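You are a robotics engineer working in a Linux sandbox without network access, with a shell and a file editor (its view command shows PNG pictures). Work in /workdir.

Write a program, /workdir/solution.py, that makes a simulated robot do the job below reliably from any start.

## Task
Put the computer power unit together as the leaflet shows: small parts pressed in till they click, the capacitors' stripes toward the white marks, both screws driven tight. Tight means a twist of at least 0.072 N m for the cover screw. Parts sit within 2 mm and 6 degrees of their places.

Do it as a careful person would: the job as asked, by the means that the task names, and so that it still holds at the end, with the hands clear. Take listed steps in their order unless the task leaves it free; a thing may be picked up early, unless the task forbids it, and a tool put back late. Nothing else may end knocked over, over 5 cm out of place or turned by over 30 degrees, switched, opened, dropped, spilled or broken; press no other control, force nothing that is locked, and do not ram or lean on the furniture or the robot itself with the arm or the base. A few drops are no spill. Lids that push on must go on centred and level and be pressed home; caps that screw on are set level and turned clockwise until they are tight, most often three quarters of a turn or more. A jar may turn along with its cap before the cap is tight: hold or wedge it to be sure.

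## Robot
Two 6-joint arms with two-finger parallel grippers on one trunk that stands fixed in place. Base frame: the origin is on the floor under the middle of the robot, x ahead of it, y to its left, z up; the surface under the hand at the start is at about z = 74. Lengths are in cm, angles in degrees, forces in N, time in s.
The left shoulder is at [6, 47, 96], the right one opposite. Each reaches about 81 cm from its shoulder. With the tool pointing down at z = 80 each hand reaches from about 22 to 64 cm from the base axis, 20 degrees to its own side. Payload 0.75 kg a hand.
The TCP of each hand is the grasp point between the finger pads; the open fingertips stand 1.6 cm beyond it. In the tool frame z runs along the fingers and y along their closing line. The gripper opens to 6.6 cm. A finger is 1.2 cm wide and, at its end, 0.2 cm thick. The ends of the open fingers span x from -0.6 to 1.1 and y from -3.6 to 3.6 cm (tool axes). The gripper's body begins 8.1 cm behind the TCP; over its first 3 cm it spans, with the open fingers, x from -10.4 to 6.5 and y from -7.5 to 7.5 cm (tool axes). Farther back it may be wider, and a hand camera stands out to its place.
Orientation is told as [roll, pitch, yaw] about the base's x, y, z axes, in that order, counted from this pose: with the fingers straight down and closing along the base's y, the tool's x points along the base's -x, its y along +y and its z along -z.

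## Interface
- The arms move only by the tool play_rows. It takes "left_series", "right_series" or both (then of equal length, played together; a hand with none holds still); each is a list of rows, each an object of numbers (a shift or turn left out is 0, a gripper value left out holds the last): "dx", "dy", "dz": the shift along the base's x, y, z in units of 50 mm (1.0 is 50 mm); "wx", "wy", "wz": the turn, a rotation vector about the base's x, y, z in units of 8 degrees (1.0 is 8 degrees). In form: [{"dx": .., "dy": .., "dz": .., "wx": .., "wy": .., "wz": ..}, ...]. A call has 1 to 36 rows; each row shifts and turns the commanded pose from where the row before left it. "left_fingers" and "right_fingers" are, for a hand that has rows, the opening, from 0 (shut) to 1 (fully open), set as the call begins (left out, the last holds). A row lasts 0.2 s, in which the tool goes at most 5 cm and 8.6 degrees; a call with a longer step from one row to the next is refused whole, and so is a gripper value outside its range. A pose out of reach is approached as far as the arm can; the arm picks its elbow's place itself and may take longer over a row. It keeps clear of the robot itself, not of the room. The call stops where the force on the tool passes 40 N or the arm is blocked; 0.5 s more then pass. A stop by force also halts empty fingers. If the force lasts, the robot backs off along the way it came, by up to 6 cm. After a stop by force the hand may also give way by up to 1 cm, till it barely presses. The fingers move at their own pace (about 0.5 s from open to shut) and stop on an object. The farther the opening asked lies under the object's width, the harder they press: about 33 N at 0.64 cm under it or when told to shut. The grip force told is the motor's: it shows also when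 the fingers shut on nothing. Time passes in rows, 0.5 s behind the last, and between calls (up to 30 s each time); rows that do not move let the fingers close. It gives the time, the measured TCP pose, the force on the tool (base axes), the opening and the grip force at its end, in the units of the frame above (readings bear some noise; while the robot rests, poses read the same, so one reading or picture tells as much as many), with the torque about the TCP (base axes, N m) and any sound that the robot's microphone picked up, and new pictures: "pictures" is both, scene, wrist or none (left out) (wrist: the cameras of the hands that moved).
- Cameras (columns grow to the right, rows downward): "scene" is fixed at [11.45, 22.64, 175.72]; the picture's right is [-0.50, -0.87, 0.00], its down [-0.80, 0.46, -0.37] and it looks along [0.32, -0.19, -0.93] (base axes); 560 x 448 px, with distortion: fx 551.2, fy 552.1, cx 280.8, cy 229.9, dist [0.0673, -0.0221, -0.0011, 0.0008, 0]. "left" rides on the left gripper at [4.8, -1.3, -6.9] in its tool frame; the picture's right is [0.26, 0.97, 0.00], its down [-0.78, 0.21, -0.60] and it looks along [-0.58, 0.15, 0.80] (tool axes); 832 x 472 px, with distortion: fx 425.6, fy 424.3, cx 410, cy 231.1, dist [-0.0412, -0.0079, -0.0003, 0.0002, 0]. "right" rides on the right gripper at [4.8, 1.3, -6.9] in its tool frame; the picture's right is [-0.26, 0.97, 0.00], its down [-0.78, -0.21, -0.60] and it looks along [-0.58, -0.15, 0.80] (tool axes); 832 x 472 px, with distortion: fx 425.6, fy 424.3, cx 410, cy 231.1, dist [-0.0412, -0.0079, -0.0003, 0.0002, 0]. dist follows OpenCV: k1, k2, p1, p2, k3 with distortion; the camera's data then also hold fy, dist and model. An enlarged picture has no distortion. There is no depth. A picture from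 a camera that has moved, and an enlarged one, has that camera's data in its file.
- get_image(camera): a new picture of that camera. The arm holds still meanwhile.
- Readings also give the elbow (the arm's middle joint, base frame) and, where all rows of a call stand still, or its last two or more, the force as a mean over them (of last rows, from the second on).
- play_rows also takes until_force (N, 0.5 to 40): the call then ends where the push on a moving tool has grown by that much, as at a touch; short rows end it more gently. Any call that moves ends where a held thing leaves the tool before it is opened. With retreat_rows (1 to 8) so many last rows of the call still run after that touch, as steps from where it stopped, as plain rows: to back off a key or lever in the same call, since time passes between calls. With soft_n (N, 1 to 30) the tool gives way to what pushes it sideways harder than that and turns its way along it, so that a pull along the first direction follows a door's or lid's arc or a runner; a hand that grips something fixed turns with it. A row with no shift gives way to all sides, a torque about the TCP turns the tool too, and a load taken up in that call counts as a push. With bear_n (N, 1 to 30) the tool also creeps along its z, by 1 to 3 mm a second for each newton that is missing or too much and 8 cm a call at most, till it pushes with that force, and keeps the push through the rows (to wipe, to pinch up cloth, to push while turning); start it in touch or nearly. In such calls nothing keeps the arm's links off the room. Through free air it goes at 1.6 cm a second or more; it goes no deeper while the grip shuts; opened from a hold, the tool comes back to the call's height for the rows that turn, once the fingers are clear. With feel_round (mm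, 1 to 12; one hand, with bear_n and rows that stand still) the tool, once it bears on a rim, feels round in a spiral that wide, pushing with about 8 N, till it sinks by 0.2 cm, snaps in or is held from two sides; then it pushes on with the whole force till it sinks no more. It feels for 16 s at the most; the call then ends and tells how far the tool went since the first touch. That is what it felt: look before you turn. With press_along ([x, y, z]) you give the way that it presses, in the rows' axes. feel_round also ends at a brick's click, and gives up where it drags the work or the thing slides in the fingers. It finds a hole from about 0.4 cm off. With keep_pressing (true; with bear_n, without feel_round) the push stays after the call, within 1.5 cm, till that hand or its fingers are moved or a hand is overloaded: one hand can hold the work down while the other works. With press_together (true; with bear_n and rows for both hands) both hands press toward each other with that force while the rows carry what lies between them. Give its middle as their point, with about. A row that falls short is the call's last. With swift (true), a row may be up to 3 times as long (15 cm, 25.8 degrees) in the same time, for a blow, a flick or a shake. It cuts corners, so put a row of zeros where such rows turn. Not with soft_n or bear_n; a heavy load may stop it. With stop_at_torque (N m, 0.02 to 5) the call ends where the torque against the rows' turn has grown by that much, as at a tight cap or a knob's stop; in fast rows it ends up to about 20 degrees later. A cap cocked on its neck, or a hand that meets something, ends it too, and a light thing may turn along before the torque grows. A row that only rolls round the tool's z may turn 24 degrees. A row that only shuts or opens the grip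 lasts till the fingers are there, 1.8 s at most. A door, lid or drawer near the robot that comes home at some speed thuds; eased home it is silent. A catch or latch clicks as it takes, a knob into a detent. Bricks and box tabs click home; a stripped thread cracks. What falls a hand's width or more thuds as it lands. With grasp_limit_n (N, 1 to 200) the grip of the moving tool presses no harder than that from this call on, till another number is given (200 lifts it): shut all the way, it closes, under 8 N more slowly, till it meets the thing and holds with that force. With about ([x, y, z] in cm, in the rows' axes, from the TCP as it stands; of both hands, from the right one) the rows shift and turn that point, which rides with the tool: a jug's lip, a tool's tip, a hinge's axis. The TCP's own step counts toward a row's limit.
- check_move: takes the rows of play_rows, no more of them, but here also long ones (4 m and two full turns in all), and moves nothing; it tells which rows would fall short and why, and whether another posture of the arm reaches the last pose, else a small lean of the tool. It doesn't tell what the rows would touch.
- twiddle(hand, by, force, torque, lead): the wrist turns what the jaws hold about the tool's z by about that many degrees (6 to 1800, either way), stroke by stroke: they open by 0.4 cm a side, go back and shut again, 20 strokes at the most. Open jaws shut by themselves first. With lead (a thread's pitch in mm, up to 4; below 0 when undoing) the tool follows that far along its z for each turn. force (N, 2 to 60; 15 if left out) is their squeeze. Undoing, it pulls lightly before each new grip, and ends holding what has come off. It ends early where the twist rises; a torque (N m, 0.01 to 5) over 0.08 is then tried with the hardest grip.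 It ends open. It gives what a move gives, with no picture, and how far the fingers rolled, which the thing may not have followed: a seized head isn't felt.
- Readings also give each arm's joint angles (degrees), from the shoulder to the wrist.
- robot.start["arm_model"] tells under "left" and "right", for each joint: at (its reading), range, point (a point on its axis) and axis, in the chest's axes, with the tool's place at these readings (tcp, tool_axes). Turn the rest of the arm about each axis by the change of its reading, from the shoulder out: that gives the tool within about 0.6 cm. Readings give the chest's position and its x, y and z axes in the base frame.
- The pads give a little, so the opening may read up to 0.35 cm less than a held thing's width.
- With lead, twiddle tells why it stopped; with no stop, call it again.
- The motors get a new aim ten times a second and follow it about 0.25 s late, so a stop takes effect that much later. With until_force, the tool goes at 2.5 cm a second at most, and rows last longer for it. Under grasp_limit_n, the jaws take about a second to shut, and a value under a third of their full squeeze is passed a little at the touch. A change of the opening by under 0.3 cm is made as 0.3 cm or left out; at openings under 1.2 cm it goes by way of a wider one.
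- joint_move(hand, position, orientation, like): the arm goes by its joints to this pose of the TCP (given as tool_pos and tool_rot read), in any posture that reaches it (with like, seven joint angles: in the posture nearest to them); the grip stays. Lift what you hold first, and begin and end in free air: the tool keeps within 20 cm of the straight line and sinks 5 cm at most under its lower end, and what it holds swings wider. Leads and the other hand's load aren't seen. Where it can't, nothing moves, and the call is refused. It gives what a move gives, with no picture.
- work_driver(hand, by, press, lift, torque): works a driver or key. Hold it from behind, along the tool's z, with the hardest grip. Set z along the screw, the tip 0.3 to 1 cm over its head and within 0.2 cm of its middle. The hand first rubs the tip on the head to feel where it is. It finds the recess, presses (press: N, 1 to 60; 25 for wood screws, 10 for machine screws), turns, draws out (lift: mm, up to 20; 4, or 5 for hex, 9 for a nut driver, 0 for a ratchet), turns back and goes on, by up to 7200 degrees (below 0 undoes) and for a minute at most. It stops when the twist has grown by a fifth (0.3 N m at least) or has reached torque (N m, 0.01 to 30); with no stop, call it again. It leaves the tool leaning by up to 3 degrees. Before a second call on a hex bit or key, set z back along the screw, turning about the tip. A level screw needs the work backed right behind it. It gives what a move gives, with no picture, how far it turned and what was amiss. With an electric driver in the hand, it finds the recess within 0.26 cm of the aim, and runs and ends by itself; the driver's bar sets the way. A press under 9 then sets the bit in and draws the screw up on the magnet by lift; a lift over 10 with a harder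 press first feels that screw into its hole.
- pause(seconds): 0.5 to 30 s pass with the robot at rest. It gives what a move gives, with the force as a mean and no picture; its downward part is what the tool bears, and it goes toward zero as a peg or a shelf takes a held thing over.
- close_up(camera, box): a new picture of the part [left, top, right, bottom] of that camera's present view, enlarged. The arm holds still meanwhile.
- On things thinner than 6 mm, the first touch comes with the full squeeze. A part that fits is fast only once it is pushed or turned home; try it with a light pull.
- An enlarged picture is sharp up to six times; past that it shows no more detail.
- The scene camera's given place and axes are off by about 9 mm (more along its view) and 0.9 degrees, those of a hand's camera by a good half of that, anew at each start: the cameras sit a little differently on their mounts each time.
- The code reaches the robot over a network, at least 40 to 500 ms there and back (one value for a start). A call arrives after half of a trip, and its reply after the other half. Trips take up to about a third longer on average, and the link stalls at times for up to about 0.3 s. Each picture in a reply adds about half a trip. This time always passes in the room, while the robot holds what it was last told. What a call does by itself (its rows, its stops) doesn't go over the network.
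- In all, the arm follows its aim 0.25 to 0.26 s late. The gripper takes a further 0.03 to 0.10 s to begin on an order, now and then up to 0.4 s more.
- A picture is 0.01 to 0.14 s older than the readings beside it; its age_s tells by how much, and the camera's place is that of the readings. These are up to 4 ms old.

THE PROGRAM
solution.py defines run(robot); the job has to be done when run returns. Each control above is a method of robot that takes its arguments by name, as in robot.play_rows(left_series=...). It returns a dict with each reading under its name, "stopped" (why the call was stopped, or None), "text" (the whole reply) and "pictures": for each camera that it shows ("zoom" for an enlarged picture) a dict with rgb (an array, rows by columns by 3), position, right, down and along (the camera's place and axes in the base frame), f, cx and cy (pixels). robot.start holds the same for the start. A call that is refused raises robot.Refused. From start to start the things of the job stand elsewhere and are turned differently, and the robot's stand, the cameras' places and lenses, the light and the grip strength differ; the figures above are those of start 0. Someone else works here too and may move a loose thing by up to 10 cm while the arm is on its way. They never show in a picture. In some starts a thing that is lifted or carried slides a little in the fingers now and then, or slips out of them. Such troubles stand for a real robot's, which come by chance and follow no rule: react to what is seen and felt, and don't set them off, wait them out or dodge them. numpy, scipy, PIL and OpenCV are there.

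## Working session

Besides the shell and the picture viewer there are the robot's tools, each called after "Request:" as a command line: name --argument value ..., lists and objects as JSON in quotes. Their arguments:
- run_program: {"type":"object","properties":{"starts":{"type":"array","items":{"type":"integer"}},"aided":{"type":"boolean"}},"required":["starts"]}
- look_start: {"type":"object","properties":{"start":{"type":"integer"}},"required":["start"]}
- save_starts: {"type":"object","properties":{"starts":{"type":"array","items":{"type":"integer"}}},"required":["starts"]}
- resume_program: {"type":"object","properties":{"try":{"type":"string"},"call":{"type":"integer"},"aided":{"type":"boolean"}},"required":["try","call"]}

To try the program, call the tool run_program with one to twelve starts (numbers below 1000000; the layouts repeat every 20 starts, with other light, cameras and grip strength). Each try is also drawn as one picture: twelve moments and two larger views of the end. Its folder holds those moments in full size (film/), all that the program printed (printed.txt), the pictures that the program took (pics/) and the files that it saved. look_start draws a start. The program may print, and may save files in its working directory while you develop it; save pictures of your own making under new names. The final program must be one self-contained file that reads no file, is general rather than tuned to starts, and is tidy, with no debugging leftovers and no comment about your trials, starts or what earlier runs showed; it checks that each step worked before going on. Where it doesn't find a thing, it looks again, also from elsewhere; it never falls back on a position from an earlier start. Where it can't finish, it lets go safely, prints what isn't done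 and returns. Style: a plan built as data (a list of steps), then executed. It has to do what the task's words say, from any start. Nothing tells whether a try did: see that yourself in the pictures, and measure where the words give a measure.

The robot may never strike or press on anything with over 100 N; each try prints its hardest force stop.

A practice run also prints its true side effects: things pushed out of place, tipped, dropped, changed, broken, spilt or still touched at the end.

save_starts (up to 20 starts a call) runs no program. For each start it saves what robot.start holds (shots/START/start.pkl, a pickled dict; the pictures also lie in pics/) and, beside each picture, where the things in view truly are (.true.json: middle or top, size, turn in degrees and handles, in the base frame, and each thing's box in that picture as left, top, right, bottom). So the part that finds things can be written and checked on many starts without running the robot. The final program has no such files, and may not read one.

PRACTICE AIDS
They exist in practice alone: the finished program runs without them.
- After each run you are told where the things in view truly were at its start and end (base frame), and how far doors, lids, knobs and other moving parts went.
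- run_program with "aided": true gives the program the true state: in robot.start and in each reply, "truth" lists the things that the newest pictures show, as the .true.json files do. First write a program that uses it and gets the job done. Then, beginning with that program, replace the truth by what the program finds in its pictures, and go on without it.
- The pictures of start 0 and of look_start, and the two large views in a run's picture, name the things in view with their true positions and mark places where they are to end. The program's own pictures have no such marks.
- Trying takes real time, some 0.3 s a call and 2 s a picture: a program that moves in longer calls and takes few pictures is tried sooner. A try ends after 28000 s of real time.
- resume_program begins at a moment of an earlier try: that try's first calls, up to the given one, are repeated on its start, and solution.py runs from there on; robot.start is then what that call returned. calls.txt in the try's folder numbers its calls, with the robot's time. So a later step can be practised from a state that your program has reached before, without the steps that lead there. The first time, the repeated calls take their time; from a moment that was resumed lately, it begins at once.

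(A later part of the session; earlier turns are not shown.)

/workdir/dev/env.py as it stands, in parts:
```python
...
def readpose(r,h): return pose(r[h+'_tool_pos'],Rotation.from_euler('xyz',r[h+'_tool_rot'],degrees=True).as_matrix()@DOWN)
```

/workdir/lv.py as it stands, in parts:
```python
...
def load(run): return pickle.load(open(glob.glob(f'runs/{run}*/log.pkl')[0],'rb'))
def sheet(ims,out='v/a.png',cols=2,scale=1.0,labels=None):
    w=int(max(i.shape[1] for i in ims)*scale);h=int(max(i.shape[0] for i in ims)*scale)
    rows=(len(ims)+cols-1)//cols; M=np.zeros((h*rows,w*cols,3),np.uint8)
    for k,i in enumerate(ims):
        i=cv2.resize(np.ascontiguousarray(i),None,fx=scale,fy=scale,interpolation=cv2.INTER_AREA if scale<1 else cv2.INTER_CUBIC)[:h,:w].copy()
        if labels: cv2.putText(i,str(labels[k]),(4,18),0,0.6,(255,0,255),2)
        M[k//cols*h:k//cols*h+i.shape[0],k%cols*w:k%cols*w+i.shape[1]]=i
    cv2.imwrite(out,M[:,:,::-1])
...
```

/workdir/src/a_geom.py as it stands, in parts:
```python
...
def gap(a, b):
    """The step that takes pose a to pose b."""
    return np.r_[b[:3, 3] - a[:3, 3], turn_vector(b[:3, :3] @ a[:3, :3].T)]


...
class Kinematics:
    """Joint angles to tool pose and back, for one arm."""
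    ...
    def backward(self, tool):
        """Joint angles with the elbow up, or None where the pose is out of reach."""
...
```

```bash
cd /workdir && cat src/d_vision.py
```

```text
from collections import namedtuple

# ---------------------------------------------------------------- seeing
# Things are found by drawing their meshes as a camera should see them and moving
# them until the drawn edges lie on the edges in the picture.

# A mesh that rides on the pose named frame; a blind one only hides what is behind it.
Body = namedtuple('Body', 'mesh frame offset blind', defaults=(np.eye(4), False))
# A belief that frame lies at mean, relative to parent; spread is the covariance in the parent's axes.
Belief = namedtuple('Belief', 'frame parent mean spread')

OPPONENT = np.array([[0.3, 0.3, 0.3], [1.0, 0.0, -1.0], [0.58, -1.16, 0.58]], np.float32)
PAINT_RGB = np.array([paint[:3] for paint in PAINTS.values()], np.float32)
PAINT_SURE = np.array([paint[3] for paint in PAINTS.values()])


def tones(rgb):
    """Brightness and two hues on a log scale, where casts and shadows are mere offsets."""
    return np.log(np.asarray(rgb, np.float32) + 14.0) @ OPPONENT.T


def look_up(image, pixels):
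    flat = np.asarray(pixels, np.float32).reshape(-1, 2)
    padded = np.zeros((-(-len(flat) // 4096) * 4096 or 4096, 2), np.float32)
    padded[:len(flat)] = flat
    values = cv2.remap(image, padded.reshape(-1, 4096, 2), None, cv2.INTER_LINEAR, borderMode=cv2.BORDER_REPLICATE)
    return values.reshape(len(padded), -1)[:len(flat)].reshape(pixels.shape[:-1] + image.shape[2:])


def spread_of(*deviations):
    return np.diag(np.square(np.asarray(deviations, float)))


def both(rotation):
    return np.kron(np.eye(2), rotation[:3, :3])


def lever(arm):
    """Takes a step about one point to the same step about a point arm away."""
    result = np.eye(6)
    result[:3, 3:] = np.radians(np.cross(np.eye(3), arm).T)
    return result


class View:
    """A picture without distortion, from a camera that rides at mount on the pose named frame."""

    def __init__(self, picture, frame, mount):
        self.frame, self.mount = frame, mount
        self.f, self.centre = float(picture['f']), np.array([picture['cx'], picture['cy']], float)
        self.rgb = np.ascontiguousarray(picture['rgb'])
        self.height, self.width = self.rgb.shape[:2]
        if 'dist' in picture:
            lens = np.array([[self.f, 0, self.centre[0]], [0, picture['fy'], self.centre[1]], [0, 0, 1]])
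            ideal = np.array([[self.f, 0, self.centre[0]], [0, self.f, self.centre[1]], [0, 0, 1]])
            maps = cv2.initUndistortRectifyMap(lens, np.asarray(picture['dist'], float), None, ideal,
                                               (self.width, self.height), cv2.CV_32FC1)
            self.rgb = cv2.remap(self.rgb, *maps, cv2.INTER_CUBIC, borderMode=cv2.BORDER_REPLICATE)
        self.tones = tones(cv2.GaussianBlur(self.rgb.astype(np.float32), (0, 0), 0.7))

    def camera(self, poses):
        return poses[self.frame] @ self.mount

    def pixels(self, local):
        return self.f * local[..., :2] / np.maximum(local[..., 2:], 0.05) + self.centre

    def project(self, poses, points):
        return self.pixels(carry(inverse(self.camera(poses)), points))

    def on_level(self, poses, pixels, height):
        """Where the rays through these pixels meet a level plane."""
        camera = self.camera(poses)
        pixels = np.asarray(pixels, float)
        rays = np.concatenate([(pixels - self.centre) / self.f, np.ones(pixels.shape[:-1] + (1,))], -1) @ camera[:3, :3].T
        return camera[:3, 3] + rays * ((height - camera[2, 3]) / np.minimum(rays[..., 2:], -1e-3))

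    def holds(self, pixels, margin=0):
        return ((pixels >= margin) & (pixels <= (self.width - 1 - margin, self.height - 1 - margin))).all(-1)


def ranges(starts, counts):
    """The runs start, start + 1, ... joined, and the run that each number belongs to."""
    run = np.repeat(np.arange(len(counts)), counts)
    return np.arange(len(run)) + np.repeat(starts - np.cumsum(counts) + counts, counts), run


def rasterize(view, triangles):
    """Index (-1 for none) and depth of the nearest triangle at each pixel."""
    width, height = view.width, view.height
    seen = view.pixels(triangles)
    ahead = triangles[..., 2].min(1) > 0.05
    low, high = seen.min(1), seen.max(1)
    top = np.where(ahead, np.clip(np.ceil(low[:, 1]), 0, height), 0).astype(int)
    bottom = np.where(ahead, np.clip(np.floor(high[:, 1]) + 1, 0, height), height).astype(int)
    borders = np.cross(np.roll(triangles, -1, 1), np.roll(triangles, -2, 1))
    volume = np.einsum('ij,ij->i', triangles[:, 0], borders[:, 0])
    shown = (volume < -1e-9) & (triangles[..., 2].max(1) > 0.05) & ~(ahead & ((high[:, 0] < 0) | (low[:, 0] > width)))
    borders /= np.where(shown, volume, 1.0)[:, None, None]
    rows, face = ranges(top, np.where(shown, bottom - top, 0))
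    slope = borders[face, :, 0] / view.f
    level = (borders[face, :, 1] * ((rows - view.centre[1]) / view.f)[:, None] + borders[face, :, 2]
             - slope * view.centre[0])
    slope = np.where(np.abs(slope) < 1e-12, 1e-12, slope)
    crossing = -level / slope
    left = np.clip(np.ceil(np.where(slope > 0, crossing, -1e9).max(1) - 1e-6), 0, width).astype(int)
    right = np.clip(np.floor(np.where(slope < 0, crossing, 1e9).min(1) + 1e-6) + 1, 0, width).astype(int)
    columns, span = ranges(left, np.maximum(right - left, 0))
    nearness = slope.sum(1)[span] * columns + level.sum(1)[span]
    keys = np.zeros(width * height, np.int64)
    np.maximum.at(keys, (rows * width)[span] + columns, ((nearness * 1e9).astype(np.int64) << 20) + face[span] + 1)
    keys = keys.reshape(height, width)
    return (keys & 0xFFFFF) - 1, 1e9 / np.maximum(keys >> 20, 1e5)


class Drawing:
    """What a view should show, with points sampled along the edges that are in plain sight."""

    def __init__(self, view, bodies, poses, spacing=5.0):
        self.view, self.bodies = view, bodies
        to_camera = inverse(view.camera(poses))
        places = [poses[body.frame] @ body.offset for body in bodies]
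        points = [carry(to_camera @ place, body.mesh.points) for body, place in zip(bodies, places)]
        triangles = [p[body.mesh.faces] for body, p in zip(bodies, points)]
        face, self.depth = rasterize(view, np.vstack(triangles))
        upward = np.concatenate([body.mesh.normals @ place[2, :3] for body, place in zip(bodies, places)] + [[1.0]])
        paint = np.concatenate([body.mesh.paint for body in bodies] + [[list(PAINTS).index('table')]])
        owner = np.repeat(np.r_[np.arange(len(bodies)), -1], [len(t) for t in triangles] + [1])
        self.face_rgb = PAINT_RGB[paint] * (0.62 + 0.38 * np.clip(upward, -0.3, 1.0))[:, None]
        self.face, self.owner = face, owner[face]
        blind = np.array([body.blind for body in bodies] + [False])
        self.hidden = cv2.dilate(blind[self.owner].astype(np.uint8), np.ones((7, 7), np.uint8)) > 0

        found = [self.sample(k, points[k], triangles[k], spacing) for k, body in enumerate(bodies) if not body.blind]
        body, edge, part, local, direction = (np.concatenate(column) for column in zip(*found))
        at = view.pixels(local)
        along = view.pixels(local + 0.01 * direction) - at
        normal = along[:, ::-1] * (1, -1) / np.maximum(np.linalg.norm(along, axis=1, keepdims=True), 1e-9)
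        beside = np.rint(at[:, None] + normal[:, None] * np.array([-2.6, -1.1, 1.1, 2.6])[:, None]).astype(int)
        column, row = beside[..., 0], beside[..., 1]
        faces = face[row, column]
        shade = tones(self.face_rgb)[faces]
        contrast = (shade[:, 2] + shade[:, 3] - shade[:, 0] - shade[:, 1]) / 2
        strength = np.linalg.norm(contrast, axis=1)
        paints = paint[faces]
        depths = self.depth[row[:, 1:3], column[:, 1:3]]
        stepped = np.abs(depths[:, 0] - depths[:, 1]) > 0.4
        keep = ((depths.max(1) > local[:, 2] * (1 - 2.5 / view.f) - 0.04)
                & (owner[faces[:, 1:3]] == body[:, None]).any(1) & ~self.hidden[row, column].any(1)
                & (paints[:, 0] == paints[:, 1]) & (paints[:, 2] == paints[:, 3])
                & ((strength > 0.08) | stepped))
        unlike = paints[:, 1] != paints[:, 2]
        sure = PAINT_SURE[paints[:, 1:3]].all(1)
        self.trust = np.where(unlike, np.where(sure, 1.0, 0.7), 0.35)[keep]
        self.signed = (sure & (strength > np.where(unlike, 0.15, 0.25)))[keep]
        self.contrast = (np.where(strength[:, None] > 0.08, contrast, X) / np.maximum(strength, 0.08)[:, None])[keep]
        self.contrast /= np.linalg.norm(self.contrast, axis=1, keepdims=True)
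        self.body, self.edge, self.part, self.normal = body[keep], edge[keep], part[keep], normal[keep]
        self.frames = np.array([b.frame for b in bodies])[self.body]
        self.anchored = local[keep]
        for frame in set(self.frames):
            mine = self.frames == frame
            self.anchored[mine] = carry(inverse(to_camera @ poses[frame]), self.anchored[mine])
        self.targets = self.scores = self.fit = None

    def sample(self, index, points, triangles, spacing):
        mesh, view = self.bodies[index].mesh, self.view
        facing = np.einsum('ij,ij->i', np.cross(triangles[:, 1], triangles[:, 2]), triangles[:, 0]) < 0
        sides = facing[mesh.sides]
        edges = np.flatnonzero(np.where(mesh.sharp, sides.any(1), sides[:, 0] != sides[:, 1]))
        a, b = points[mesh.edges[edges, 0]], points[mesh.edges[edges, 1]]
        length = np.linalg.norm(view.pixels(a) - view.pixels(b), axis=1) / spacing
        counts = np.minimum(np.floor(length + (edges * 0.618) % 1), 600).astype(int)
        step, run = ranges(np.zeros(len(edges), int), counts)
        part = (step + 0.5) / counts[run]
        local = a[run] + part[:, None] * (b - a)[run]
        keep = (local[:, 2] > 1.0) & view.holds(view.pixels(local), 5)
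        direction = (b - a) / np.maximum(np.linalg.norm(b - a, axis=1, keepdims=True), 1e-9)
        return np.full(keep.sum(), index), edges[run][keep], part[keep], local[keep], direction[run][keep]

    def image(self):
        return self.face_rgb[self.face]

    def locate(self, poses):
        """The edge points in the world, in the camera's axes and in the picture."""
        world = np.empty_like(self.anchored)
        for frame in set(self.frames):
            mine = self.frames == frame
            world[mine] = carry(poses[frame], self.anchored[mine])
        local = carry(inverse(self.view.camera(poses)), world)
        return world, local, self.view.pixels(local)

    def motion(self, poses, frame, world, local):
        """How each point moves in the picture for a step of the frame's pose."""
        share = (self.frames == frame).astype(float) - (self.view.frame == frame)
        axes = self.view.camera(poses)[:3, :3].T
        pull = (axes[:2] - (local[:, :2] / local[:, 2:])[:, :, None] * axes[2])
        pull *= (share * self.view.f / local[:, 2])[:, None, None]
        return np.concatenate([pull, np.radians(np.cross((world - poses[frame][:3, 3])[:, None], pull))], 2)

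    def match(self, poses, reach):
        """Note the likeliest edges in the picture within reach pixels across each point."""
        at = self.locate(poses)[2]
        steps = np.arange(-int(reach) - 2, int(reach) + 3)
        line = at[:, None] + self.normal[:, None] * steps[:, None]
        along = 1.6 * self.normal[:, None, ::-1] * (1, -1)
        profile = look_up(self.view.tones, np.stack([line - along, line, line + along])).mean(0)
        change = profile[:, 2:] - profile[:, :-2]
        size = np.linalg.norm(change, axis=2)
        agreed = np.einsum('ijk,ik->ij', change, self.contrast)
        response = np.where(self.signed[:, None], agreed - 0.3 * np.sqrt(np.maximum(size**2 - agreed**2, 0)), size)
        before, here, after = response[:, :-2], response[:, 1:-1], response[:, 2:]
        peaks = np.where((here >= before) & (here > after), here - np.where(self.signed, 0.015, 0.03)[:, None], 0)
        best = np.argsort(-peaks, axis=1)[:, :4]
        before, here, after, peaks = (np.take_along_axis(v, best, 1) for v in (before, here, after, peaks))
        offset = steps[2:-2][best] + np.clip((after - before) / np.maximum(2 * (2 * here - before - after), 1e-6), -0.5, 0.5)
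        self.targets = np.einsum('ij,ij->i', at, self.normal)[:, None] + offset
        peaks = np.maximum(peaks, 0) * self.view.holds(at, 2)[:, None]
        self.scores = peaks / (peaks + 0.08)

    def pull(self, poses, names, blur):
        """Normal equations of this view for the free poses, with matches weighed at blur pixels."""
        world, local, at = self.locate(poses)
        misses = self.targets - np.einsum('ij,ij->i', at, self.normal)[:, None]
        width = np.hypot(blur, 0.015 * self.view.f / local[:, 2])
        shares = self.scores**2 * np.exp(-0.5 * (misses / width[:, None])**2)
        total = shares.sum(1)
        self.fit = total / (total + 0.06)
        self.miss = (shares * misses).sum(1) / np.maximum(total, 1e-12)
        weight = self.trust * self.fit
        crowd = np.bincount(self.body, weight, len(self.bodies))[self.body]
        self.weight = weight / (1.0 + crowd / 60.0) / width**2
        rows = np.hstack([np.einsum('ij,ijk->ik', self.normal, self.motion(poses, name, world, local)) for name in names])
        return rows.T @ (rows * self.weight[:, None]), rows.T @ (self.weight * self.miss)


def belief_pull(belief, poses, names):
    """The miss of a belief and its change with each free pose, in the parent's axes."""
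    parent, child = poses[belief.parent], poses[belief.frame]
    axes = both(parent).T
    rows = np.zeros((6, 6 * len(names)))
    for k, name in enumerate(names):
        if name == belief.frame:
            rows[:, 6 * k:6 * k + 6] = axes
        elif name == belief.parent:
            rows[:, 6 * k:6 * k + 6] = -axes @ lever(child[:3, 3] - parent[:3, 3])
    return axes @ gap(child, parent @ belief.mean), rows


class Fit:
    """Poses that best explain some views, given beliefs about the free ones."""

    def __init__(self, views, bodies, poses, beliefs):
        self.views, self.bodies, self.poses, self.beliefs = views, bodies, dict(poses), beliefs
        self.names = list(dict.fromkeys(belief.frame for belief in beliefs))
        self.drawings, self.spread = [], None

    def draw(self):
        self.drawings = [Drawing(view, self.bodies, self.poses) for view in self.views]
        return self

    def equations(self, blur=None):
        matrix, vector = np.zeros((6 * len(self.names),) * 2), np.zeros(6 * len(self.names))
        for belief in self.beliefs:
            miss, rows = belief_pull(belief, self.poses, self.names)
            weighed = rows.T @ np.linalg.inv(belief.spread)
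            matrix, vector = matrix + weighed @ rows, vector + weighed @ miss
        for drawing in self.drawings if blur else ():
            more = drawing.pull(self.poses, self.names, blur)
            matrix, vector = matrix + more[0], vector + more[1]
        return matrix, vector

    def move(self, step):
        for name, part in zip(self.names, step.reshape(-1, 6)):
            self.poses[name] = nudged(self.poses[name], part)

    def settle(self, reach, finest=0.8):
        for drawing in self.drawings:
            drawing.match(self.poses, reach)
        for blur in np.geomspace(max(reach / 2.5, finest), max(finest, reach / 10), 8):
            matrix, vector = self.equations(blur)
            self.move(np.linalg.solve(matrix, vector))
        self.spread = np.linalg.inv(matrix)
        return self

    def refine(self, *reaches):
        for reach in reaches:
            self.draw().settle(reach)
        return self

    def search(self, frame, spread, scales=(6.0, 3.0), tries=1500):
        """Move one pose to the best of many drawn at random, comparing blurred pictures."""
        random = np.random.default_rng(0)
        for scale in scales:
            probes = [self.probe(drawing, frame, scale) for drawing in self.draw().drawings]
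            probes = [probe for probe in probes if len(probe[1])]
            if not probes:
                break
            weights = np.linalg.inv(spread)
            steps = random.multivariate_normal(np.zeros(6), spread, tries)
            steps[0] = 0
            for shrink in (0.3, 0.15, 0.07, 0.0):
                score = sum(self.likeness(steps, *probe) for probe in probes) / len(probes)
                score -= 0.002 * np.einsum('ij,jk,ik->i', steps, weights, steps)
                best = steps[np.argsort(-score)[:20]]
                steps = np.vstack([best, np.repeat(best, tries // 40, 0)])
                steps[20:] += shrink * random.multivariate_normal(np.zeros(6), spread, len(steps) - 20)
            self.poses[frame] = nudged(self.poses[frame], best[0])
            spread = spread * 0.16
        return self

    def probe(self, drawing, frame, scale):
        def slopes(image):
            soft = cv2.GaussianBlur(cv2.resize(image, None, fx=0.5, fy=0.5, interpolation=cv2.INTER_AREA), (0, 0), scale / 2)
            slope = np.dstack([cv2.Sobel(soft, cv2.CV_32F, 1, 0), cv2.Sobel(soft, cv2.CV_32F, 0, 1)]) * scale / 8
            return slope / (np.linalg.norm(slope, axis=2, keepdims=True) + 0.06)

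        world, local, at = drawing.locate(self.poses)
        motion = drawing.motion(self.poses, frame, world, local)
        moving = np.flatnonzero(np.abs(motion).sum((1, 2)) > 0)
        moving = moving[::max(1, len(moving) // 400)]
        expected = slopes(tones(drawing.image()))[tuple((at[moving, ::-1] / 2).astype(int).T)]
        seen = np.pad(slopes(drawing.view.tones), ((1, 1), (1, 1), (0, 0)))
        return seen, at[moving], motion[moving], expected * drawing.trust[moving, None]

    @staticmethod
    def likeness(steps, seen, at, motion, expected):
        moved = (at.ravel() + steps @ motion.reshape(-1, 6).T).reshape(len(steps), -1, 2) / 2 + 1.25
        column = np.clip(moved[..., 0], 0, seen.shape[1] - 1).astype(int)
        row = np.clip(moved[..., 1], 0, seen.shape[0] - 1).astype(int)
        return np.einsum('ijk,jk->i', seen[row, column], expected) / max(np.square(expected).sum(), 1e-6)

    def support(self, frame=None, outside=()):
        """Which share of the edges of a frame's bodies (or of all) was found, and how many there are."""
        found = count = 0.0
        for drawing in self.drawings:
            mine = drawing.frames == frame if frame else ~np.isin(drawing.frames, outside)
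            found += (drawing.trust * drawing.fit)[mine].sum()
            count += drawing.trust[mine].sum()
        return found / max(count, 1.0), count

    def belief(self, frame, parent='world'):
        """What is now known of a frame, relative to a parent."""
        mean = inverse(self.poses[parent]) @ self.poses[frame]
        rows = belief_pull(Belief(frame, parent, mean, None), self.poses, self.names)[1]
        return Belief(frame, parent, mean, rows @ self.spread @ rows.T)
```

```bash
cd /workdir && cat dev/env.py dev/data1.py dev/devlib.py build.py lv.py
```

```text
import sys,glob,pickle,time
for _f in sorted(glob.glob('/workdir/src/*.py')): exec(compile(open(_f).read(),_f,'exec'))
exec(open('/workdir/dev/ortho.py').read())
sys.path.insert(0,'/workdir')
from lv import load,sheet
np.set_printoptions(precision=2,suppress=True,linewidth=200)
def campose(p,W): return pose(p['position']-np.array(W),Rotation.from_matrix(np.c_[p['right'],p['down'],p['along']]).as_matrix())
def readpose(r,h): return pose(r[h+'_tool_pos'],Rotation.from_euler('xyz',r[h+'_tool_rot'],degrees=True).as_matrix()@DOWN)
# fit cameras of run 006 (start 1) against the current models
NAMES=['bench','case','board','fuse','choke','card','capacitor','fan','cover','screw','driver','finger']
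def meshes(g=None):
    g=g or globals(); M={n:Mesh(g[n+'_solids']()) for n in NAMES}
    M['finger2']=Mesh([(p*(1,-1,1),f[:,::-1],c) for p,f,c in g['finger_solids']()])
    return M
KNUCKLE=Mesh(rounded_box((-2.6,3.2),(0.3,3.3),(-7,-3.3),0.8,'black')); KNUCKLE2=Mesh(rounded_box((-2.6,3.2),(-3.3,-0.3),(-7,-3.3),0.8,'black'))
def lying(x,y,yaw,tilt,half,z):
    R=turn((yaw+90)*Z)@turn(tilt*Y); return pose(np.array([x,y,z])-R@[0,0,half],R)
def bodies_for(M,poses,hand,width):
    B=[Body(M['bench'],'world')]+[Body(M[n.rstrip('12')],n) for n in poses if n.rstrip('12') in NAMES]
    if hand:
        B+=[Body(M['finger'],hand,pose((0,width/2,0))),Body(M['finger2'],hand,pose((0,-width/2,0))),Body(KNUCKLE,hand,pose((0,width/2,0)),True),Body(KNUCKLE2,hand,pose((0,-width/2,0)),True)]
    return B
def poses1():
    return dict(world=np.eye(4),case=pose((1,0,0)),board=pose((6,17.1,1.36)),fuse=pose((-11.5,17,1.1)),card=pose((-11.5,26.5,0.3)),
      fan=pose((3.3,37.1,0),turn(173*Z)),cover=pose((6.1,-26.7,0),turn(9*Z)),driver=pose((-8.5,-31.7,0),turn((-3,-1,0))),
      capacitor1=lying(4.9,26.5,-93,90,2,1.05),capacitor2=lying(-0.6,-14.1,150,90,2,1.05))
def nominal_mount(l,h): return inverse(readpose(l['read'],h))@campose(l['pic'],(0,0,0))
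import pickle
CAM={'left':np.array([4.8,-1.3,-6.9]),'right':np.array([4.8,1.3,-6.9])}
def readpose(r,h):
    return pose(r[h+'_tool_pos'],Rotation.from_euler('xyz',r[h+'_tool_rot'],degrees=True).as_matrix()@DOWN)
class Dev:
    def __init__(s,robot):
        s.robot=robot; s.r=robot.start; s.cmd={h:readpose(s.r,h) for h in CAM}; s.log=[]
        s.kin={'left':Kinematics((6,47,96),-1),'right':Kinematics((6,-47,96),1)}
    def play(s,h,poses,**k):
        rows=[]
        for p in poses:
            g=gap(s.cmd[h],p); s.cmd[h]=p
            rows.append(dict(zip(('dx','dy','dz','wx','wy','wz'),map(float,np.r_[g[:3]/5,g[3:]/8]))))
        while rows:
            s.r=s.robot.play_rows(**{h+'_series':rows[:36]},**k); rows=rows[36:]
            if s.r['stopped']: print('STOP',s.r['stopped'])
        return s.r
    def goto(s,h,T,**k):
        kin=s.kin[h]; a=kin.backward(s.cmd[h]); b=kin.backward(T)
        if b is None or (b<JOINT_LOW).any() or (b>JOINT_HIGH).any(): print('unreachable',h,T[:3,3],b); return False
        for n in range(1,200):
            ps=[kin.forward(a+(b-a)*i/n) for i in range(n+1)]
            gs=[gap(p,q) for p,q in zip(ps,ps[1:])]
            if max(max(norm(g[:3])/3,norm(g[3:])/8) for g in gs)<1: break
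        s.play(h,ps[1:]+[T],**k); return True
    def shot(s,h,tag,box=None):
        r=s.robot.get_image(camera=h) if box is None else s.robot.close_up(camera=h,box=[int(v) for v in box])
        p=list(r['pictures'].values())[0]
        s.log.append(dict(tag=tag,cam=h,box=box,pic=p,read={k:v for k,v in s.r.items() if k not in('pictures','text','truth','arm_model')},cmd={k:v.copy() for k,v in s.cmd.items()},truth=r.get('truth')))
        return p
    def viewpose(s,h,target,yaw,lean,dist,roll=0):
        R=tool_rotation(yaw,lean,roll); ray=unit(np.array([0.8,0,1.6])-CAM[h])
        return pose(np.array(target)-R@(CAM[h]+ray*dist),R)
    def save(s):
        pickle.dump(s.log,open('log.pkl','wb'))
import sys,glob
# build.py [extra files]: src/*.py (or those named after --only) + extras -> solution.py
args=sys.argv[1:]
parts=sorted(glob.glob('src/*.py'))
if args and args[0].startswith('--upto='):
    u=args.pop(0)[7:]; parts=[p for p in parts if p[4]<=u]
open('solution.py','w').write('\n\n'.join(open(p).read().rstrip('\n')+'\n' for p in parts+args))
import sys,pickle,glob,numpy as np,cv2
def load(run): return pickle.load(open(glob.glob(f'runs/{run}*/log.pkl')[0],'rb'))
def sheet(ims,out='v/a.png',cols=2,scale=1.0,labels=None):
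    w=int(max(i.shape[1] for i in ims)*scale);h=int(max(i.shape[0] for i in ims)*scale)
    rows=(len(ims)+cols-1)//cols; M=np.zeros((h*rows,w*cols,3),np.uint8)
    for k,i in enumerate(ims):
        i=cv2.resize(np.ascontiguousarray(i),None,fx=scale,fy=scale,interpolation=cv2.INTER_AREA if scale<1 else cv2.INTER_CUBIC)[:h,:w].copy()
        if labels: cv2.putText(i,str(labels[k]),(4,18),0,0.6,(255,0,255),2)
        M[k//cols*h:k//cols*h+i.shape[0],k%cols*w:k%cols*w+i.shape[1]]=i
    cv2.imwrite(out,M[:,:,::-1])
if __name__=='__main__':
    L=load(sys.argv[1]); idx=eval(sys.argv[2]); cols=int(sys.argv[3]); sc=float(sys.argv[4])
    sheet([L[i]['pic']['rgb'] for i in idx],sys.argv[5] if len(sys.argv)>5 else 'v/a.png',cols,sc,[f"{i} {L[i]['tag']}" for i in idx])
```

View /workdir/start0/pics/000_scene.png

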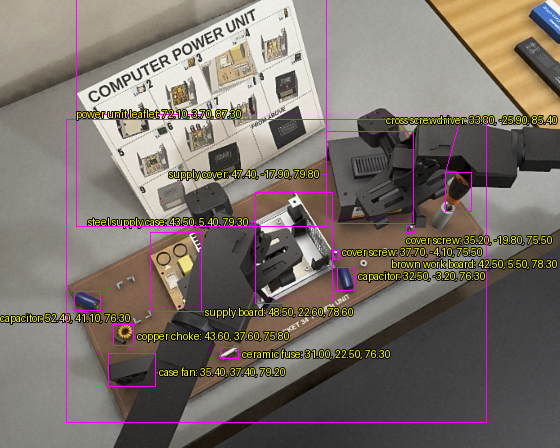

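```bash
cd /workdir && cat dev/ortho.py dev/collect2.py; ls runs/* | head -60; cat shots/1/pics/*scene*.true.json | head -c 3000
```

```text
def ortho(view,poses,origin,xr,yr,z,res=60,grid=1.0):
    """picture: up = +x, left = +y ; coordinates relative to origin"""
    xs=np.arange(xr[1],xr[0],-1/res); ys=np.arange(yr[1],yr[0],-1/res)
    P=np.stack(np.broadcast_arrays(xs[:,None],ys[None,:],z),-1)+origin
    uv=view.project(poses,P).astype(np.float32)
    im=cv2.remap(view.rgb,uv,None,cv2.INTER_CUBIC)
    im=(255*(im/255.)**0.75).astype(np.uint8)
    ov=im.copy()
    for x in np.arange(np.ceil(xr[0]/grid)*grid,xr[1],grid):
        r=int(round((xr[1]-x)*res)); cv2.line(ov,(0,r),(im.shape[1],r),(0,255,255),1); cv2.putText(im,'%g'%x,(2,r-2),0,0.4,(255,0,255),1);cv2.putText(ov,'%g'%x,(2,r-2),0,0.4,(255,0,255),1)
    for y in np.arange(np.ceil(yr[0]/grid)*grid,yr[1],grid):
        c=int(round((yr[1]-y)*res)); cv2.line(ov,(c,0),(c,im.shape[0]),(0,255,255),1); cv2.putText(im,'%g'%y,(c+2,12),0,0.4,(255,0,255),1);cv2.putText(ov,'%g'%y,(c+2,12),0,0.4,(255,0,255),1)
    return cv2.addWeighted(im,0.75,ov,0.25,0)
def overlay(dr,poses,up=1,wire=False):
    im=(255*(dr.view.rgb/255.)**0.8).astype(np.uint8)
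    if up!=1: im=cv2.resize(im,None,fx=up,fy=up,interpolation=cv2.INTER_CUBIC)
    at=dr.locate(poses)[2]
    for k,p in enumerate(at):
        good=dr.fit is not None and dr.fit[k]>0.5
        cv2.circle(im,tuple(int(round(v*16)) for v in ((p+0.5)*up-0.5)),14,(0,255,0) if good else (255,0,255),-1,cv2.LINE_AA,4)
    return im
def run(robot):
    d=Dev(robot); rng=np.random.default_rng(1)
    one=abs(robot.start['left_tool_pos'][0]-31.78)<0.2
    W=np.array([32.5,10.5,75.2] if one else [47.5,0.5,75.2])
    d.goto('right',pose((30,-40,110),tool_rotation(0)))
    h='left'; kin=d.kin[h]
    P=d.viewpose(h,W+(6,17.1,2),-10,0 if one else 15,19); d.goto(h,P); q0=kin.backward(P)
    b=np.array([0.35,0.62,0.35,0.3,0.35,0.4])
    for mode in ('plain','dither','slow'):
        for k in range(16):
            q=q0+rng.uniform(-1,1,6)*(1.5 if k<8 else 0.5)
            ps=[kin.forward(q)]*2
            if mode=='dither': ps+=[kin.forward(q+b*2.5*(1-i/12)*(-1)**i) for i in range(13)]
            if mode=='slow': ps+=[kin.forward(q+b*1.5*(1-i/10)*(-1)**i) for i in range(11) for _ in range(2)]
            d.play(h,ps+[ps[-1]]*2); d.shot(h,mode,[230,10,600,220])
            if k%4==3: d.play(h,[d.cmd[h]]*5); d.shot(h,'still',[230,10,600,220])
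    if one:
      for roll in (0,90,180):
        T=pose((33,8,104),turn(-80*Z)@turn(-88*Y)@DOWN@turn((roll-90)*Z))
        if d.goto('left',T):
            for op in (1,0):
                d.play('left',[d.cmd['left']]*3,left_fingers=op)
                d.shot('scene','grip',[150,110,350,270])
    for h,T in (('left',pose((W[0]+10,15,100),tool_rotation(0,25))),('right',pose((W[0]+10,-3,100),tool_rotation(0,25)))):
        d.goto(h,T)
        for op in (1,0.75,0.5,0.3,0.15,0):
            d.play(h,[d.cmd[h]]*3,**{h+'_fingers':op}); d.shot(h,'fing'); 
            if op in (0.3,0.15): d.shot(h,'fing',[290,70,560,224])
        if h=='left': d.goto(h,pose((35,35,105),tool_rotation(0)))
    d.save()
runs/002_start1:
pics

runs/003_start1:
calls.txt
film
film.png
pics
printed.txt
solution.py

runs/004_start1:
calls.txt
film
film.png
pics
printed.txt
solution.py

runs/005_start1:
calls.txt
film
film.png
pics
printed.txt
solution.py

runs/006_start1:
calls.txt
film
film.png
log.pkl
pics
printed.txt
solution.py

runs/007_start1:
calls.txt
film
film.png
pics
printed.txt
solution.py

runs/007_start5:
calls.txt
film
film.png
pics
printed.txt
solution.py

runs/008_start1:
calls.txt
film
film.png
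log.pkl
pics
printed.txt
solution.py
{"time_s": 0.0, "things": [{"name": "supply board", "centre": [38.5, 27.6, 78.6], "size": [9.3, 12.4, 4.4], "yaw": -90.0, "tilt": 0, "foot_top_z": [76.4, 80.8], "box": [188, 174, 240, 237]}, {"name": "case fan", "centre": [35.8, 47.6, 79.2], "size": [2.5, 8.0, 8.0], "yaw": 83.0, "tilt": 0, "foot_top_z": [75.2, 83.2], "box": [86, 184, 122, 238]}, {"name": "supply cover", "centre": [38.6, -16.2, 79.8], "size": [15.7, 14.4, 9.2], "yaw": -81.0, "tilt": 0, "foot_top_z": [75.2, 84.4], "box": [398, 174, 500, 253]}, {"name": "ceramic fuse", "centre": [21.0, 27.5, 76.3], "size": [3.2, 0.6, 0.6], "yaw": -90.0, "tilt": 0, "foot_top_z": [76.0, 76.6], "box": [201, 293, 219, 298]}, {"name": "copper choke", "centre": [43.1, 43.4, 75.8], "size": [1.4, 2.7, 3.3], "yaw": -118.0, "tilt": 94, "foot_top_z": [75.0, 76.6], "box": [129, 176, 145, 190]}, {"name": "control card", "centre": [21.0, 37.0, 77.8], "size": [3.6, 0.5, 4.6], "yaw": -90.0, "tilt": 0, "foot_top_z": [75.5, 80.1], "box": [144, 290, 168, 296]}, {"name": "capacitor", "centre": [31.9, -3.6, 76.3], "size": [2.2, 2.1, 4.0], "yaw": -26.0, "tilt": 90, "foot_top_z": [75.2, 77.3], "box": [366, 232, 390, 252]}, {"name": "capacitor", "centre": [37.4, 37.0, 76.3], "size": [2.2, 2.1, 4.0], "yaw": 93.0, "tilt": 90, "foot_top_z": [75.2, 77.3], "box": [160, 198, 172, 222]}, {"name": "cover screw", "centre": [23.8, 26.3, 75.5], "size": [0.9, 0.9, 1.6], "yaw": 138.0, "tilt": 78, "foot_top_z": [74.8, 76.3], "box": [215, 277, 220, 286]}, {"name": "cover screw", "centre": [47.0, 16.2, 75.5], "size": [0.9, 0.9, 1.6], "yaw": -18.0, "tilt": 78, "foot_top_z": [74.8, 76.3], "box": [271, 165, 279, 170]}, {"name": "cross screwdriver", "centre": [23.8, -20.9, 85.4], "size": [20.4, 3.4, 3.1], "yaw": -114.0, "tilt": 87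, "foot_top_z": [75.1, 95.7], "handles": [[23.9, -20.6, 91.1]], "box": [481, 254, 525, 285]}, {"name": "steel supply case", "centre": [33.5, 10.4, 79.3], "size": [15.2, 14.4, 8.3], "yaw": -90.0, "tilt": 0, "foot_top_z": [75.2, 83.5], "box": [261, 185, 348, 271]}, {"name": "brown work board", "centre": [32.5, 10.5, 78.3], "size": [76.0, 30.0, 8.7], "yaw": -90.0, "tilt": 0, "foot_top_z": [74.0, 82.7], "box": [97, 162, 511, 316]}, {"name": "power unit leaflet", "centre": [63.6, 7.0, 87.3], "size": [42.0, 19.3, 26.5], "yaw": -91.0, "tilt": 0, "foot_top_z": [74.0, 100.5], "box": [207, -2, 461, 141]}]}
```

```bash
cd /workdir && ls runs/003_start1/pics runs/004_start1/pics runs/005_start1/pics runs/007_start1/pics | grep -v json | tr '\n' ' '; ls v; cat runs/004_start1/solution.py | tail -20
```

```text
runs/003_start1/pics: 000_left.png 000_right.png 000_scene.png 001_zoom.png  runs/004_start1/pics: 000_left.png 000_right.png 000_scene.png 001_zoom.png 002_zoom.png 003_zoom.png 004_zoom.png 005_zoom.png 006_zoom.png 007_zoom.png 008_zoom.png 009_zoom.png 010_zoom.png 011_zoom.png 012_zoom.png 013_zoom.png 014_zoom.png 015_zoom.png 016_zoom.png  runs/005_start1/pics: 000_left.png 000_right.png 000_scene.png 003_left.png 003_scene.png 070_left.png 071_left.png 071_scene.png 072_zoom.png  runs/007_start1/pics: 000_left.png 000_right.png 000_scene.png a.png
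b.png
import numpy as np
from PIL import Image
def run(robot):
    print(dir(robot))
    for i,box in enumerate([[200,0,470,150],[200,0,300,75],[265,0,365,75],[325,0,425,75],[380,0,480,75],[200,40,300,115],[265,40,365,115],[325,40,425,115],[380,40,480,115],[200,85,300,160],[280,85,380,160],[80,160,260,310],[180,165,260,245],[250,170,370,290],[130,240,250,310],[350,170,530,320]]):
        r=robot.close_up(camera='scene',box=box)
        z=r['pictures']['zoom']
        print(i,{k:(v if k!='rgb' else v.shape) for k,v in z.items()})
    print(r['text'])
```

```bash
cd /workdir && rm -f v/a.png && python3 -c "
import cv2
from lv import sheet
ims=[cv2.imread('runs/004_start1/pics/%03d_zoom.png'%i)[:,:,::-1] for i in (7,9,10,11)]
sheet(ims,'v/a.png',2,1.2)
"
```

```text
(no output)
```

View /workdir/v/a.png

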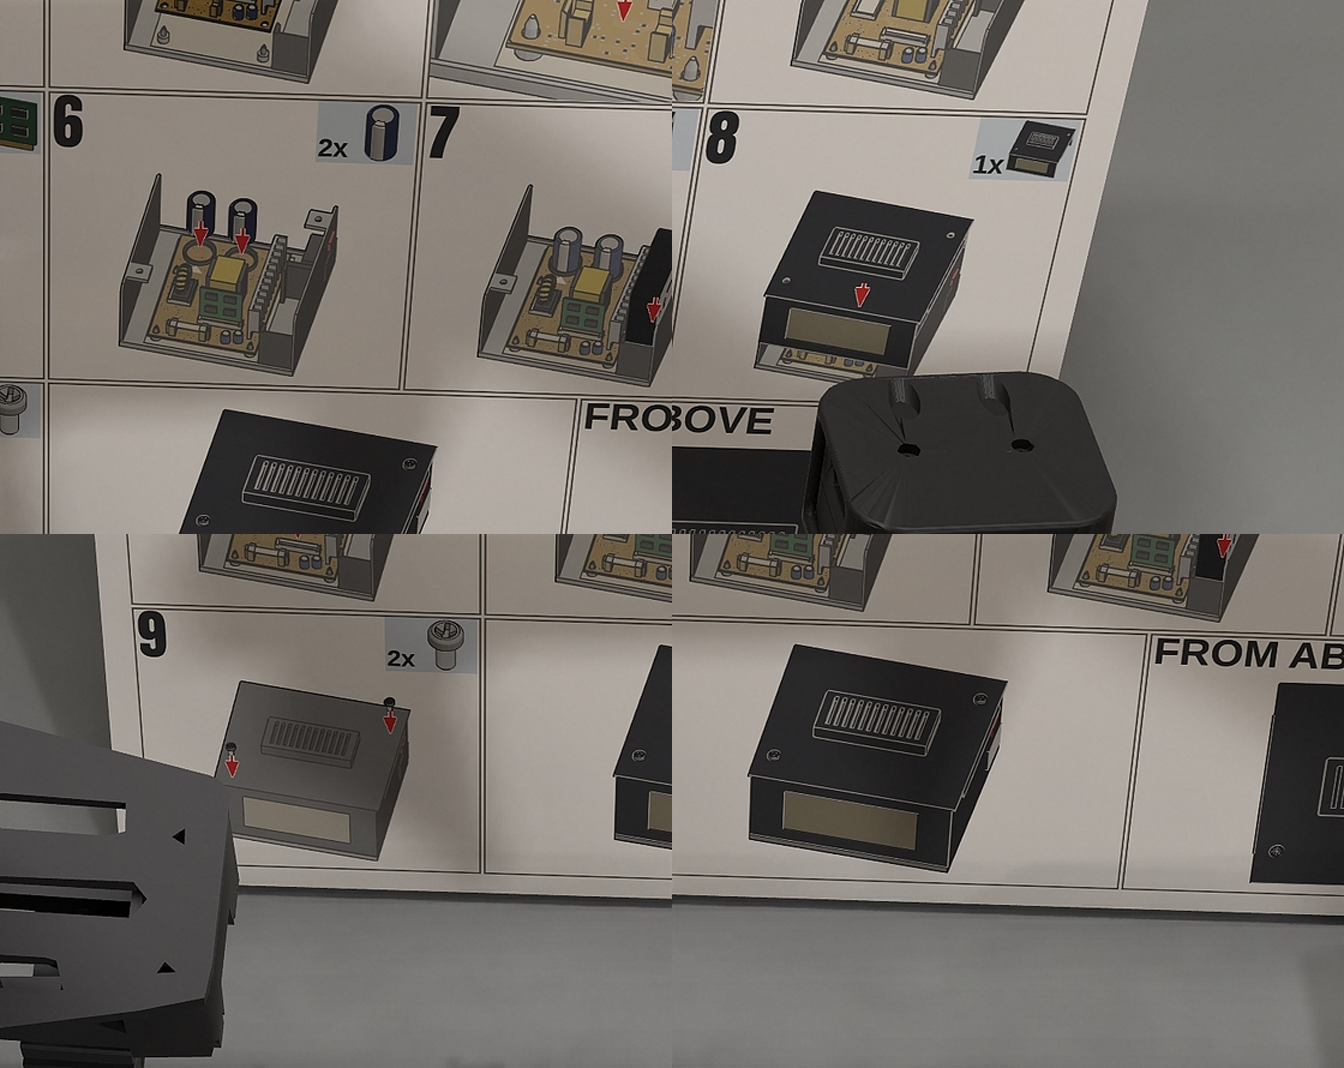

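```bash
cd /workdir && rm -f v/a.png && python3 -c "
import cv2
from lv import sheet,load
L=load('006')
ims=[cv2.imread('runs/004_start1/pics/%03d_zoom.png'%i)[:,:,::-1] for i in (8,4)]+[L[i]['pic']['rgb'] for i in (71,73,77,79)]
import numpy as np
ims=[(255*(i/255.)**0.7).astype(np.uint8) for i in ims]
sheet(ims,'v/a.png',2,0.9)
"
```

```text
(no output)
```

View /workdir/v/a.png

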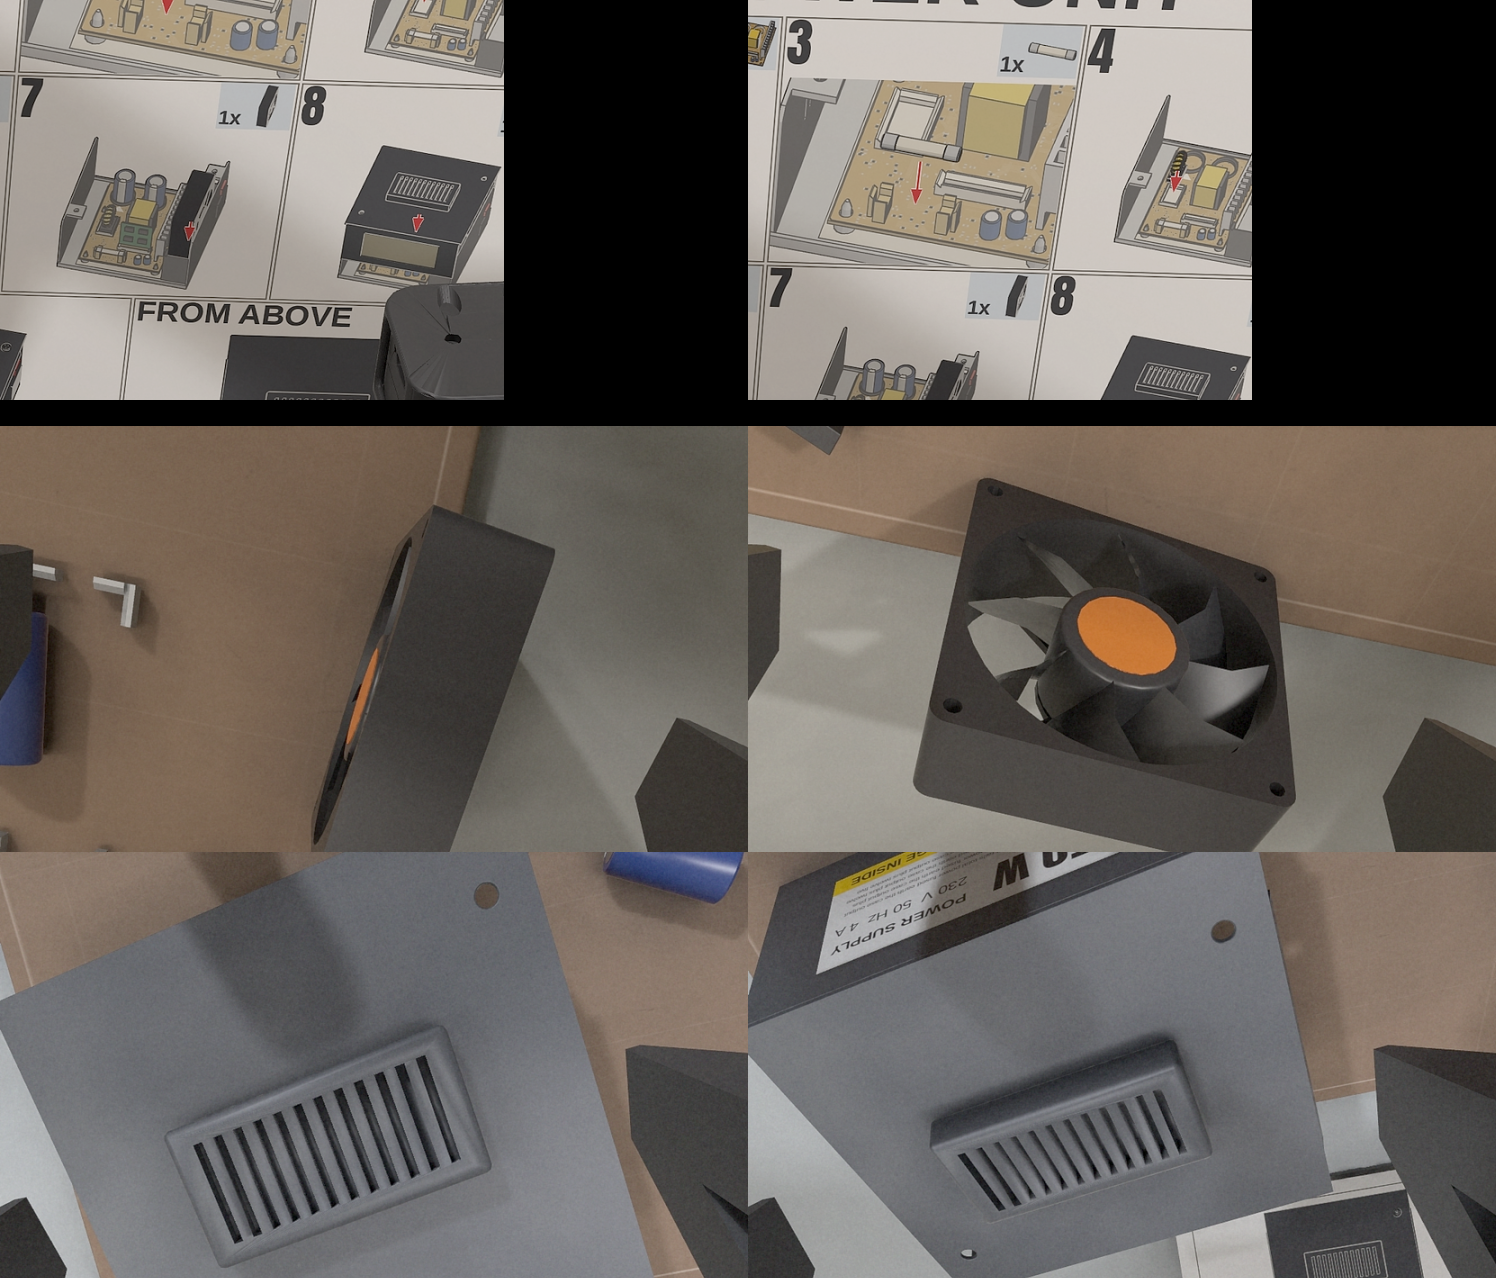

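```bash
cd /workdir && ls runs; cat > /tmp/an.py <<'E'
exec(open('dev/env.py').read())
import glob
for run in ('008_start1','008_start5'):
    L=pickle.load(open(f'runs/{run}/log.pkl','rb'))
    kin=Kinematics((6,47,96),-1)
    for mode in ('plain','dither','slow','still'):
        E=[];Q=[]
        for l in L[:60]:
            if l['tag']!=mode: continue
            T=readpose(l['read'],'left'); C=l['cmd']['left']
            E.append(gap(C,T)); Q.append(kin.backward(T)-kin.backward(C))
        E=np.array(E);Q=np.array(Q)
        print(run,mode,'cart',E.mean(0),E.std(0),'joint',Q.mean(0),Q.std(0))
    print(L[0]['read'])
E
python3 /tmp/an.py
```

```text
002_start1
003_start1
004_start1
005_start1
006_start1
007_start1
007_start5
008_start1
008_start5
008_start1 plain cart [-0.42  0.32 -0.17  0.02  0.45 -0.01] [0.16 0.15 0.2  0.24 0.28 0.3 ] joint [-0.17 -0.43  1.03  0.29 -0.22 -0.36] [0.26 0.45 0.31 0.16 0.2  0.15]
008_start1 dither cart [-0.43  0.27 -0.22 -0.02  0.46 -0.07] [0.06 0.08 0.07 0.14 0.14 0.14] joint [-0.12 -0.35  1.02  0.34 -0.31 -0.39] [0.12 0.09 0.11 0.1  0.14 0.14]
008_start1 slow cart [-0.33  0.25 -0.19 -0.04  0.48 -0.01] [0.06 0.06 0.08 0.12 0.16 0.14] joint [-0.21 -0.24  0.79  0.37 -0.18 -0.43] [0.06 0.12 0.07 0.12 0.15 0.15]
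008_start1 still cart [-0.36  0.27 -0.21 -0.    0.48 -0.02] [0.1  0.12 0.09 0.13 0.24 0.24] joint [-0.19 -0.26  0.86  0.33 -0.21 -0.4 ] [0.15 0.16 0.15 0.11 0.18 0.17]
{'stopped': None, 'time': 8.0, 'left_tool_pos': [34.78, 26.44, 86.83], 'left_tool_rot': [-1.2, 0.3, -9.9], 'left_force': [-7.3, 3.9, 1.3], 'left_mean force': [-7.12, 3.66, 1.07], 'left_moment': [0.1, 0.09, 0.05], 'left_gripper_width': 6.6, 'left_finger_force': 0.1, 'left_joint angles': [34.9, 10.0, 0.0, 116.2, 1.5, 53.7, 24.0], 'left_elbow': [15.11, 40.72, 124.52], 'right_tool_pos': [30.11, -39.96, 110.6], 'right_tool_rot': [0.7, 0.3, 0.0], 'right_force': [6.3, 1.6, 3.3], 'right_mean force': [5.56, 2.66, 3.88], 'right_moment': [-0.11, 0.06, -0.11], 'right_gripper_width': 6.6, 'right_finger_force': 0.1, 'right_joint angles': [15.7, -19.7, 0.0, 101.4, 0.7, 98.4, 15.7], 'right_elbow': [1.6, -48.2, 126.19], "left joints allow a turn about the tool's z of": [200.0, -150.0], 'chest position': [0.02, -0.0, 96.01], 'chest axes': [[1.0, 0.0, 0.0], [0.0, 1.0, 0.0], [0.0, 0.0, 1.0]]}
008_start5 plain cart [-0.41  0.27 -0.51  0.26  0.44 -0.03] [0.17 0.18 0.39 0.25 0.33 0.22] joint [ 0.03 -0.12  1.23  0.   -0.59  0.08] [0.26 0.52 0.24 0.18 0.17 0.24]
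008_start5 dither cart [-0.37  0.25 -0.57  0.39  0.47 -0.14] [0.07 0.08 0.14 0.15 0.16 0.19] joint [ 0.03  0.05  1.04 -0.05 -0.5  -0.02] [0.1  0.14 0.15 0.14 0.22 0.17]
008_start5 slow cart [-0.3   0.22 -0.51  0.32  0.32 -0.02] [0.07 0.07 0.1  0.15 0.17 0.11] joint [ 0.03  0.06  0.93 -0.15 -0.52  0.16] [0.07 0.14 0.14 0.17 0.15 0.13]
008_start5 still cart [-0.36  0.23 -0.58  0.35  0.41 -0.11] [0.09 0.11 0.21 0.18 0.23 0.15] joint [ 0.06  0.06  1.05 -0.09 -0.57  0.07] [0.13 0.28 0.16 0.14 0.2  0.11]
{'stopped': None, 'time': 7.3, 'left_tool_pos': [47.52, 17.3, 85.41], 'left_tool_rot': [-1.0, -14.4, -9.3], 'left_force': [-6.7, 6.6, 1.0], 'left_mean force': [-7.4, 6.43, 1.53], 'left_moment': [0.08, 0.1, 0.05], 'left_gripper_width': 6.61, 'left_finger_force': 0.0, 'left_joint angles': [37.9, 29.9, 0.0, 88.6, -7.9, 48.7, 32.9], 'left_elbow': [21.89, 34.59, 118.99], 'right_tool_pos': [30.2, -39.55, 110.58], 'right_tool_rot': [1.0, -0.1, 0.1], 'right_force': [6.8, 3.6, 4.1], 'right_mean force': [6.39, 3.11, 4.64], 'right_moment': [-0.07, -0.02, -0.1], 'right_gripper_width': 6.61, 'right_finger_force': 0.0, 'right_joint angles': [16.4, -19.6, 0.0, 101.4, 0.9, 97.9, 16.4], 'right_elbow': [1.7, -48.3, 126.29], "left joints allow a turn about the tool's z of": [200.0, -140.0], 'chest position': [0.01, 0.01, 95.98], 'chest axes': [[1.0, 0.0, 0.0], [0.0, 1.0, 0.0], [0.0, 0.0, 1.0]]}
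```

```bash
cd /workdir && rm -f v/a.png && python3 -c "
import cv2
from lv import sheet,load
L=load('006')
import numpy as np
idx=(19,21,23,27,31,93)
ims=[L[i]['pic']['rgb'] for i in idx]
ims=[(255*(i/255.)**0.8).astype(np.uint8) for i in ims]
sheet(ims,'v/a.png',2,1.0,idx)
"
```

```text
(no output)
```

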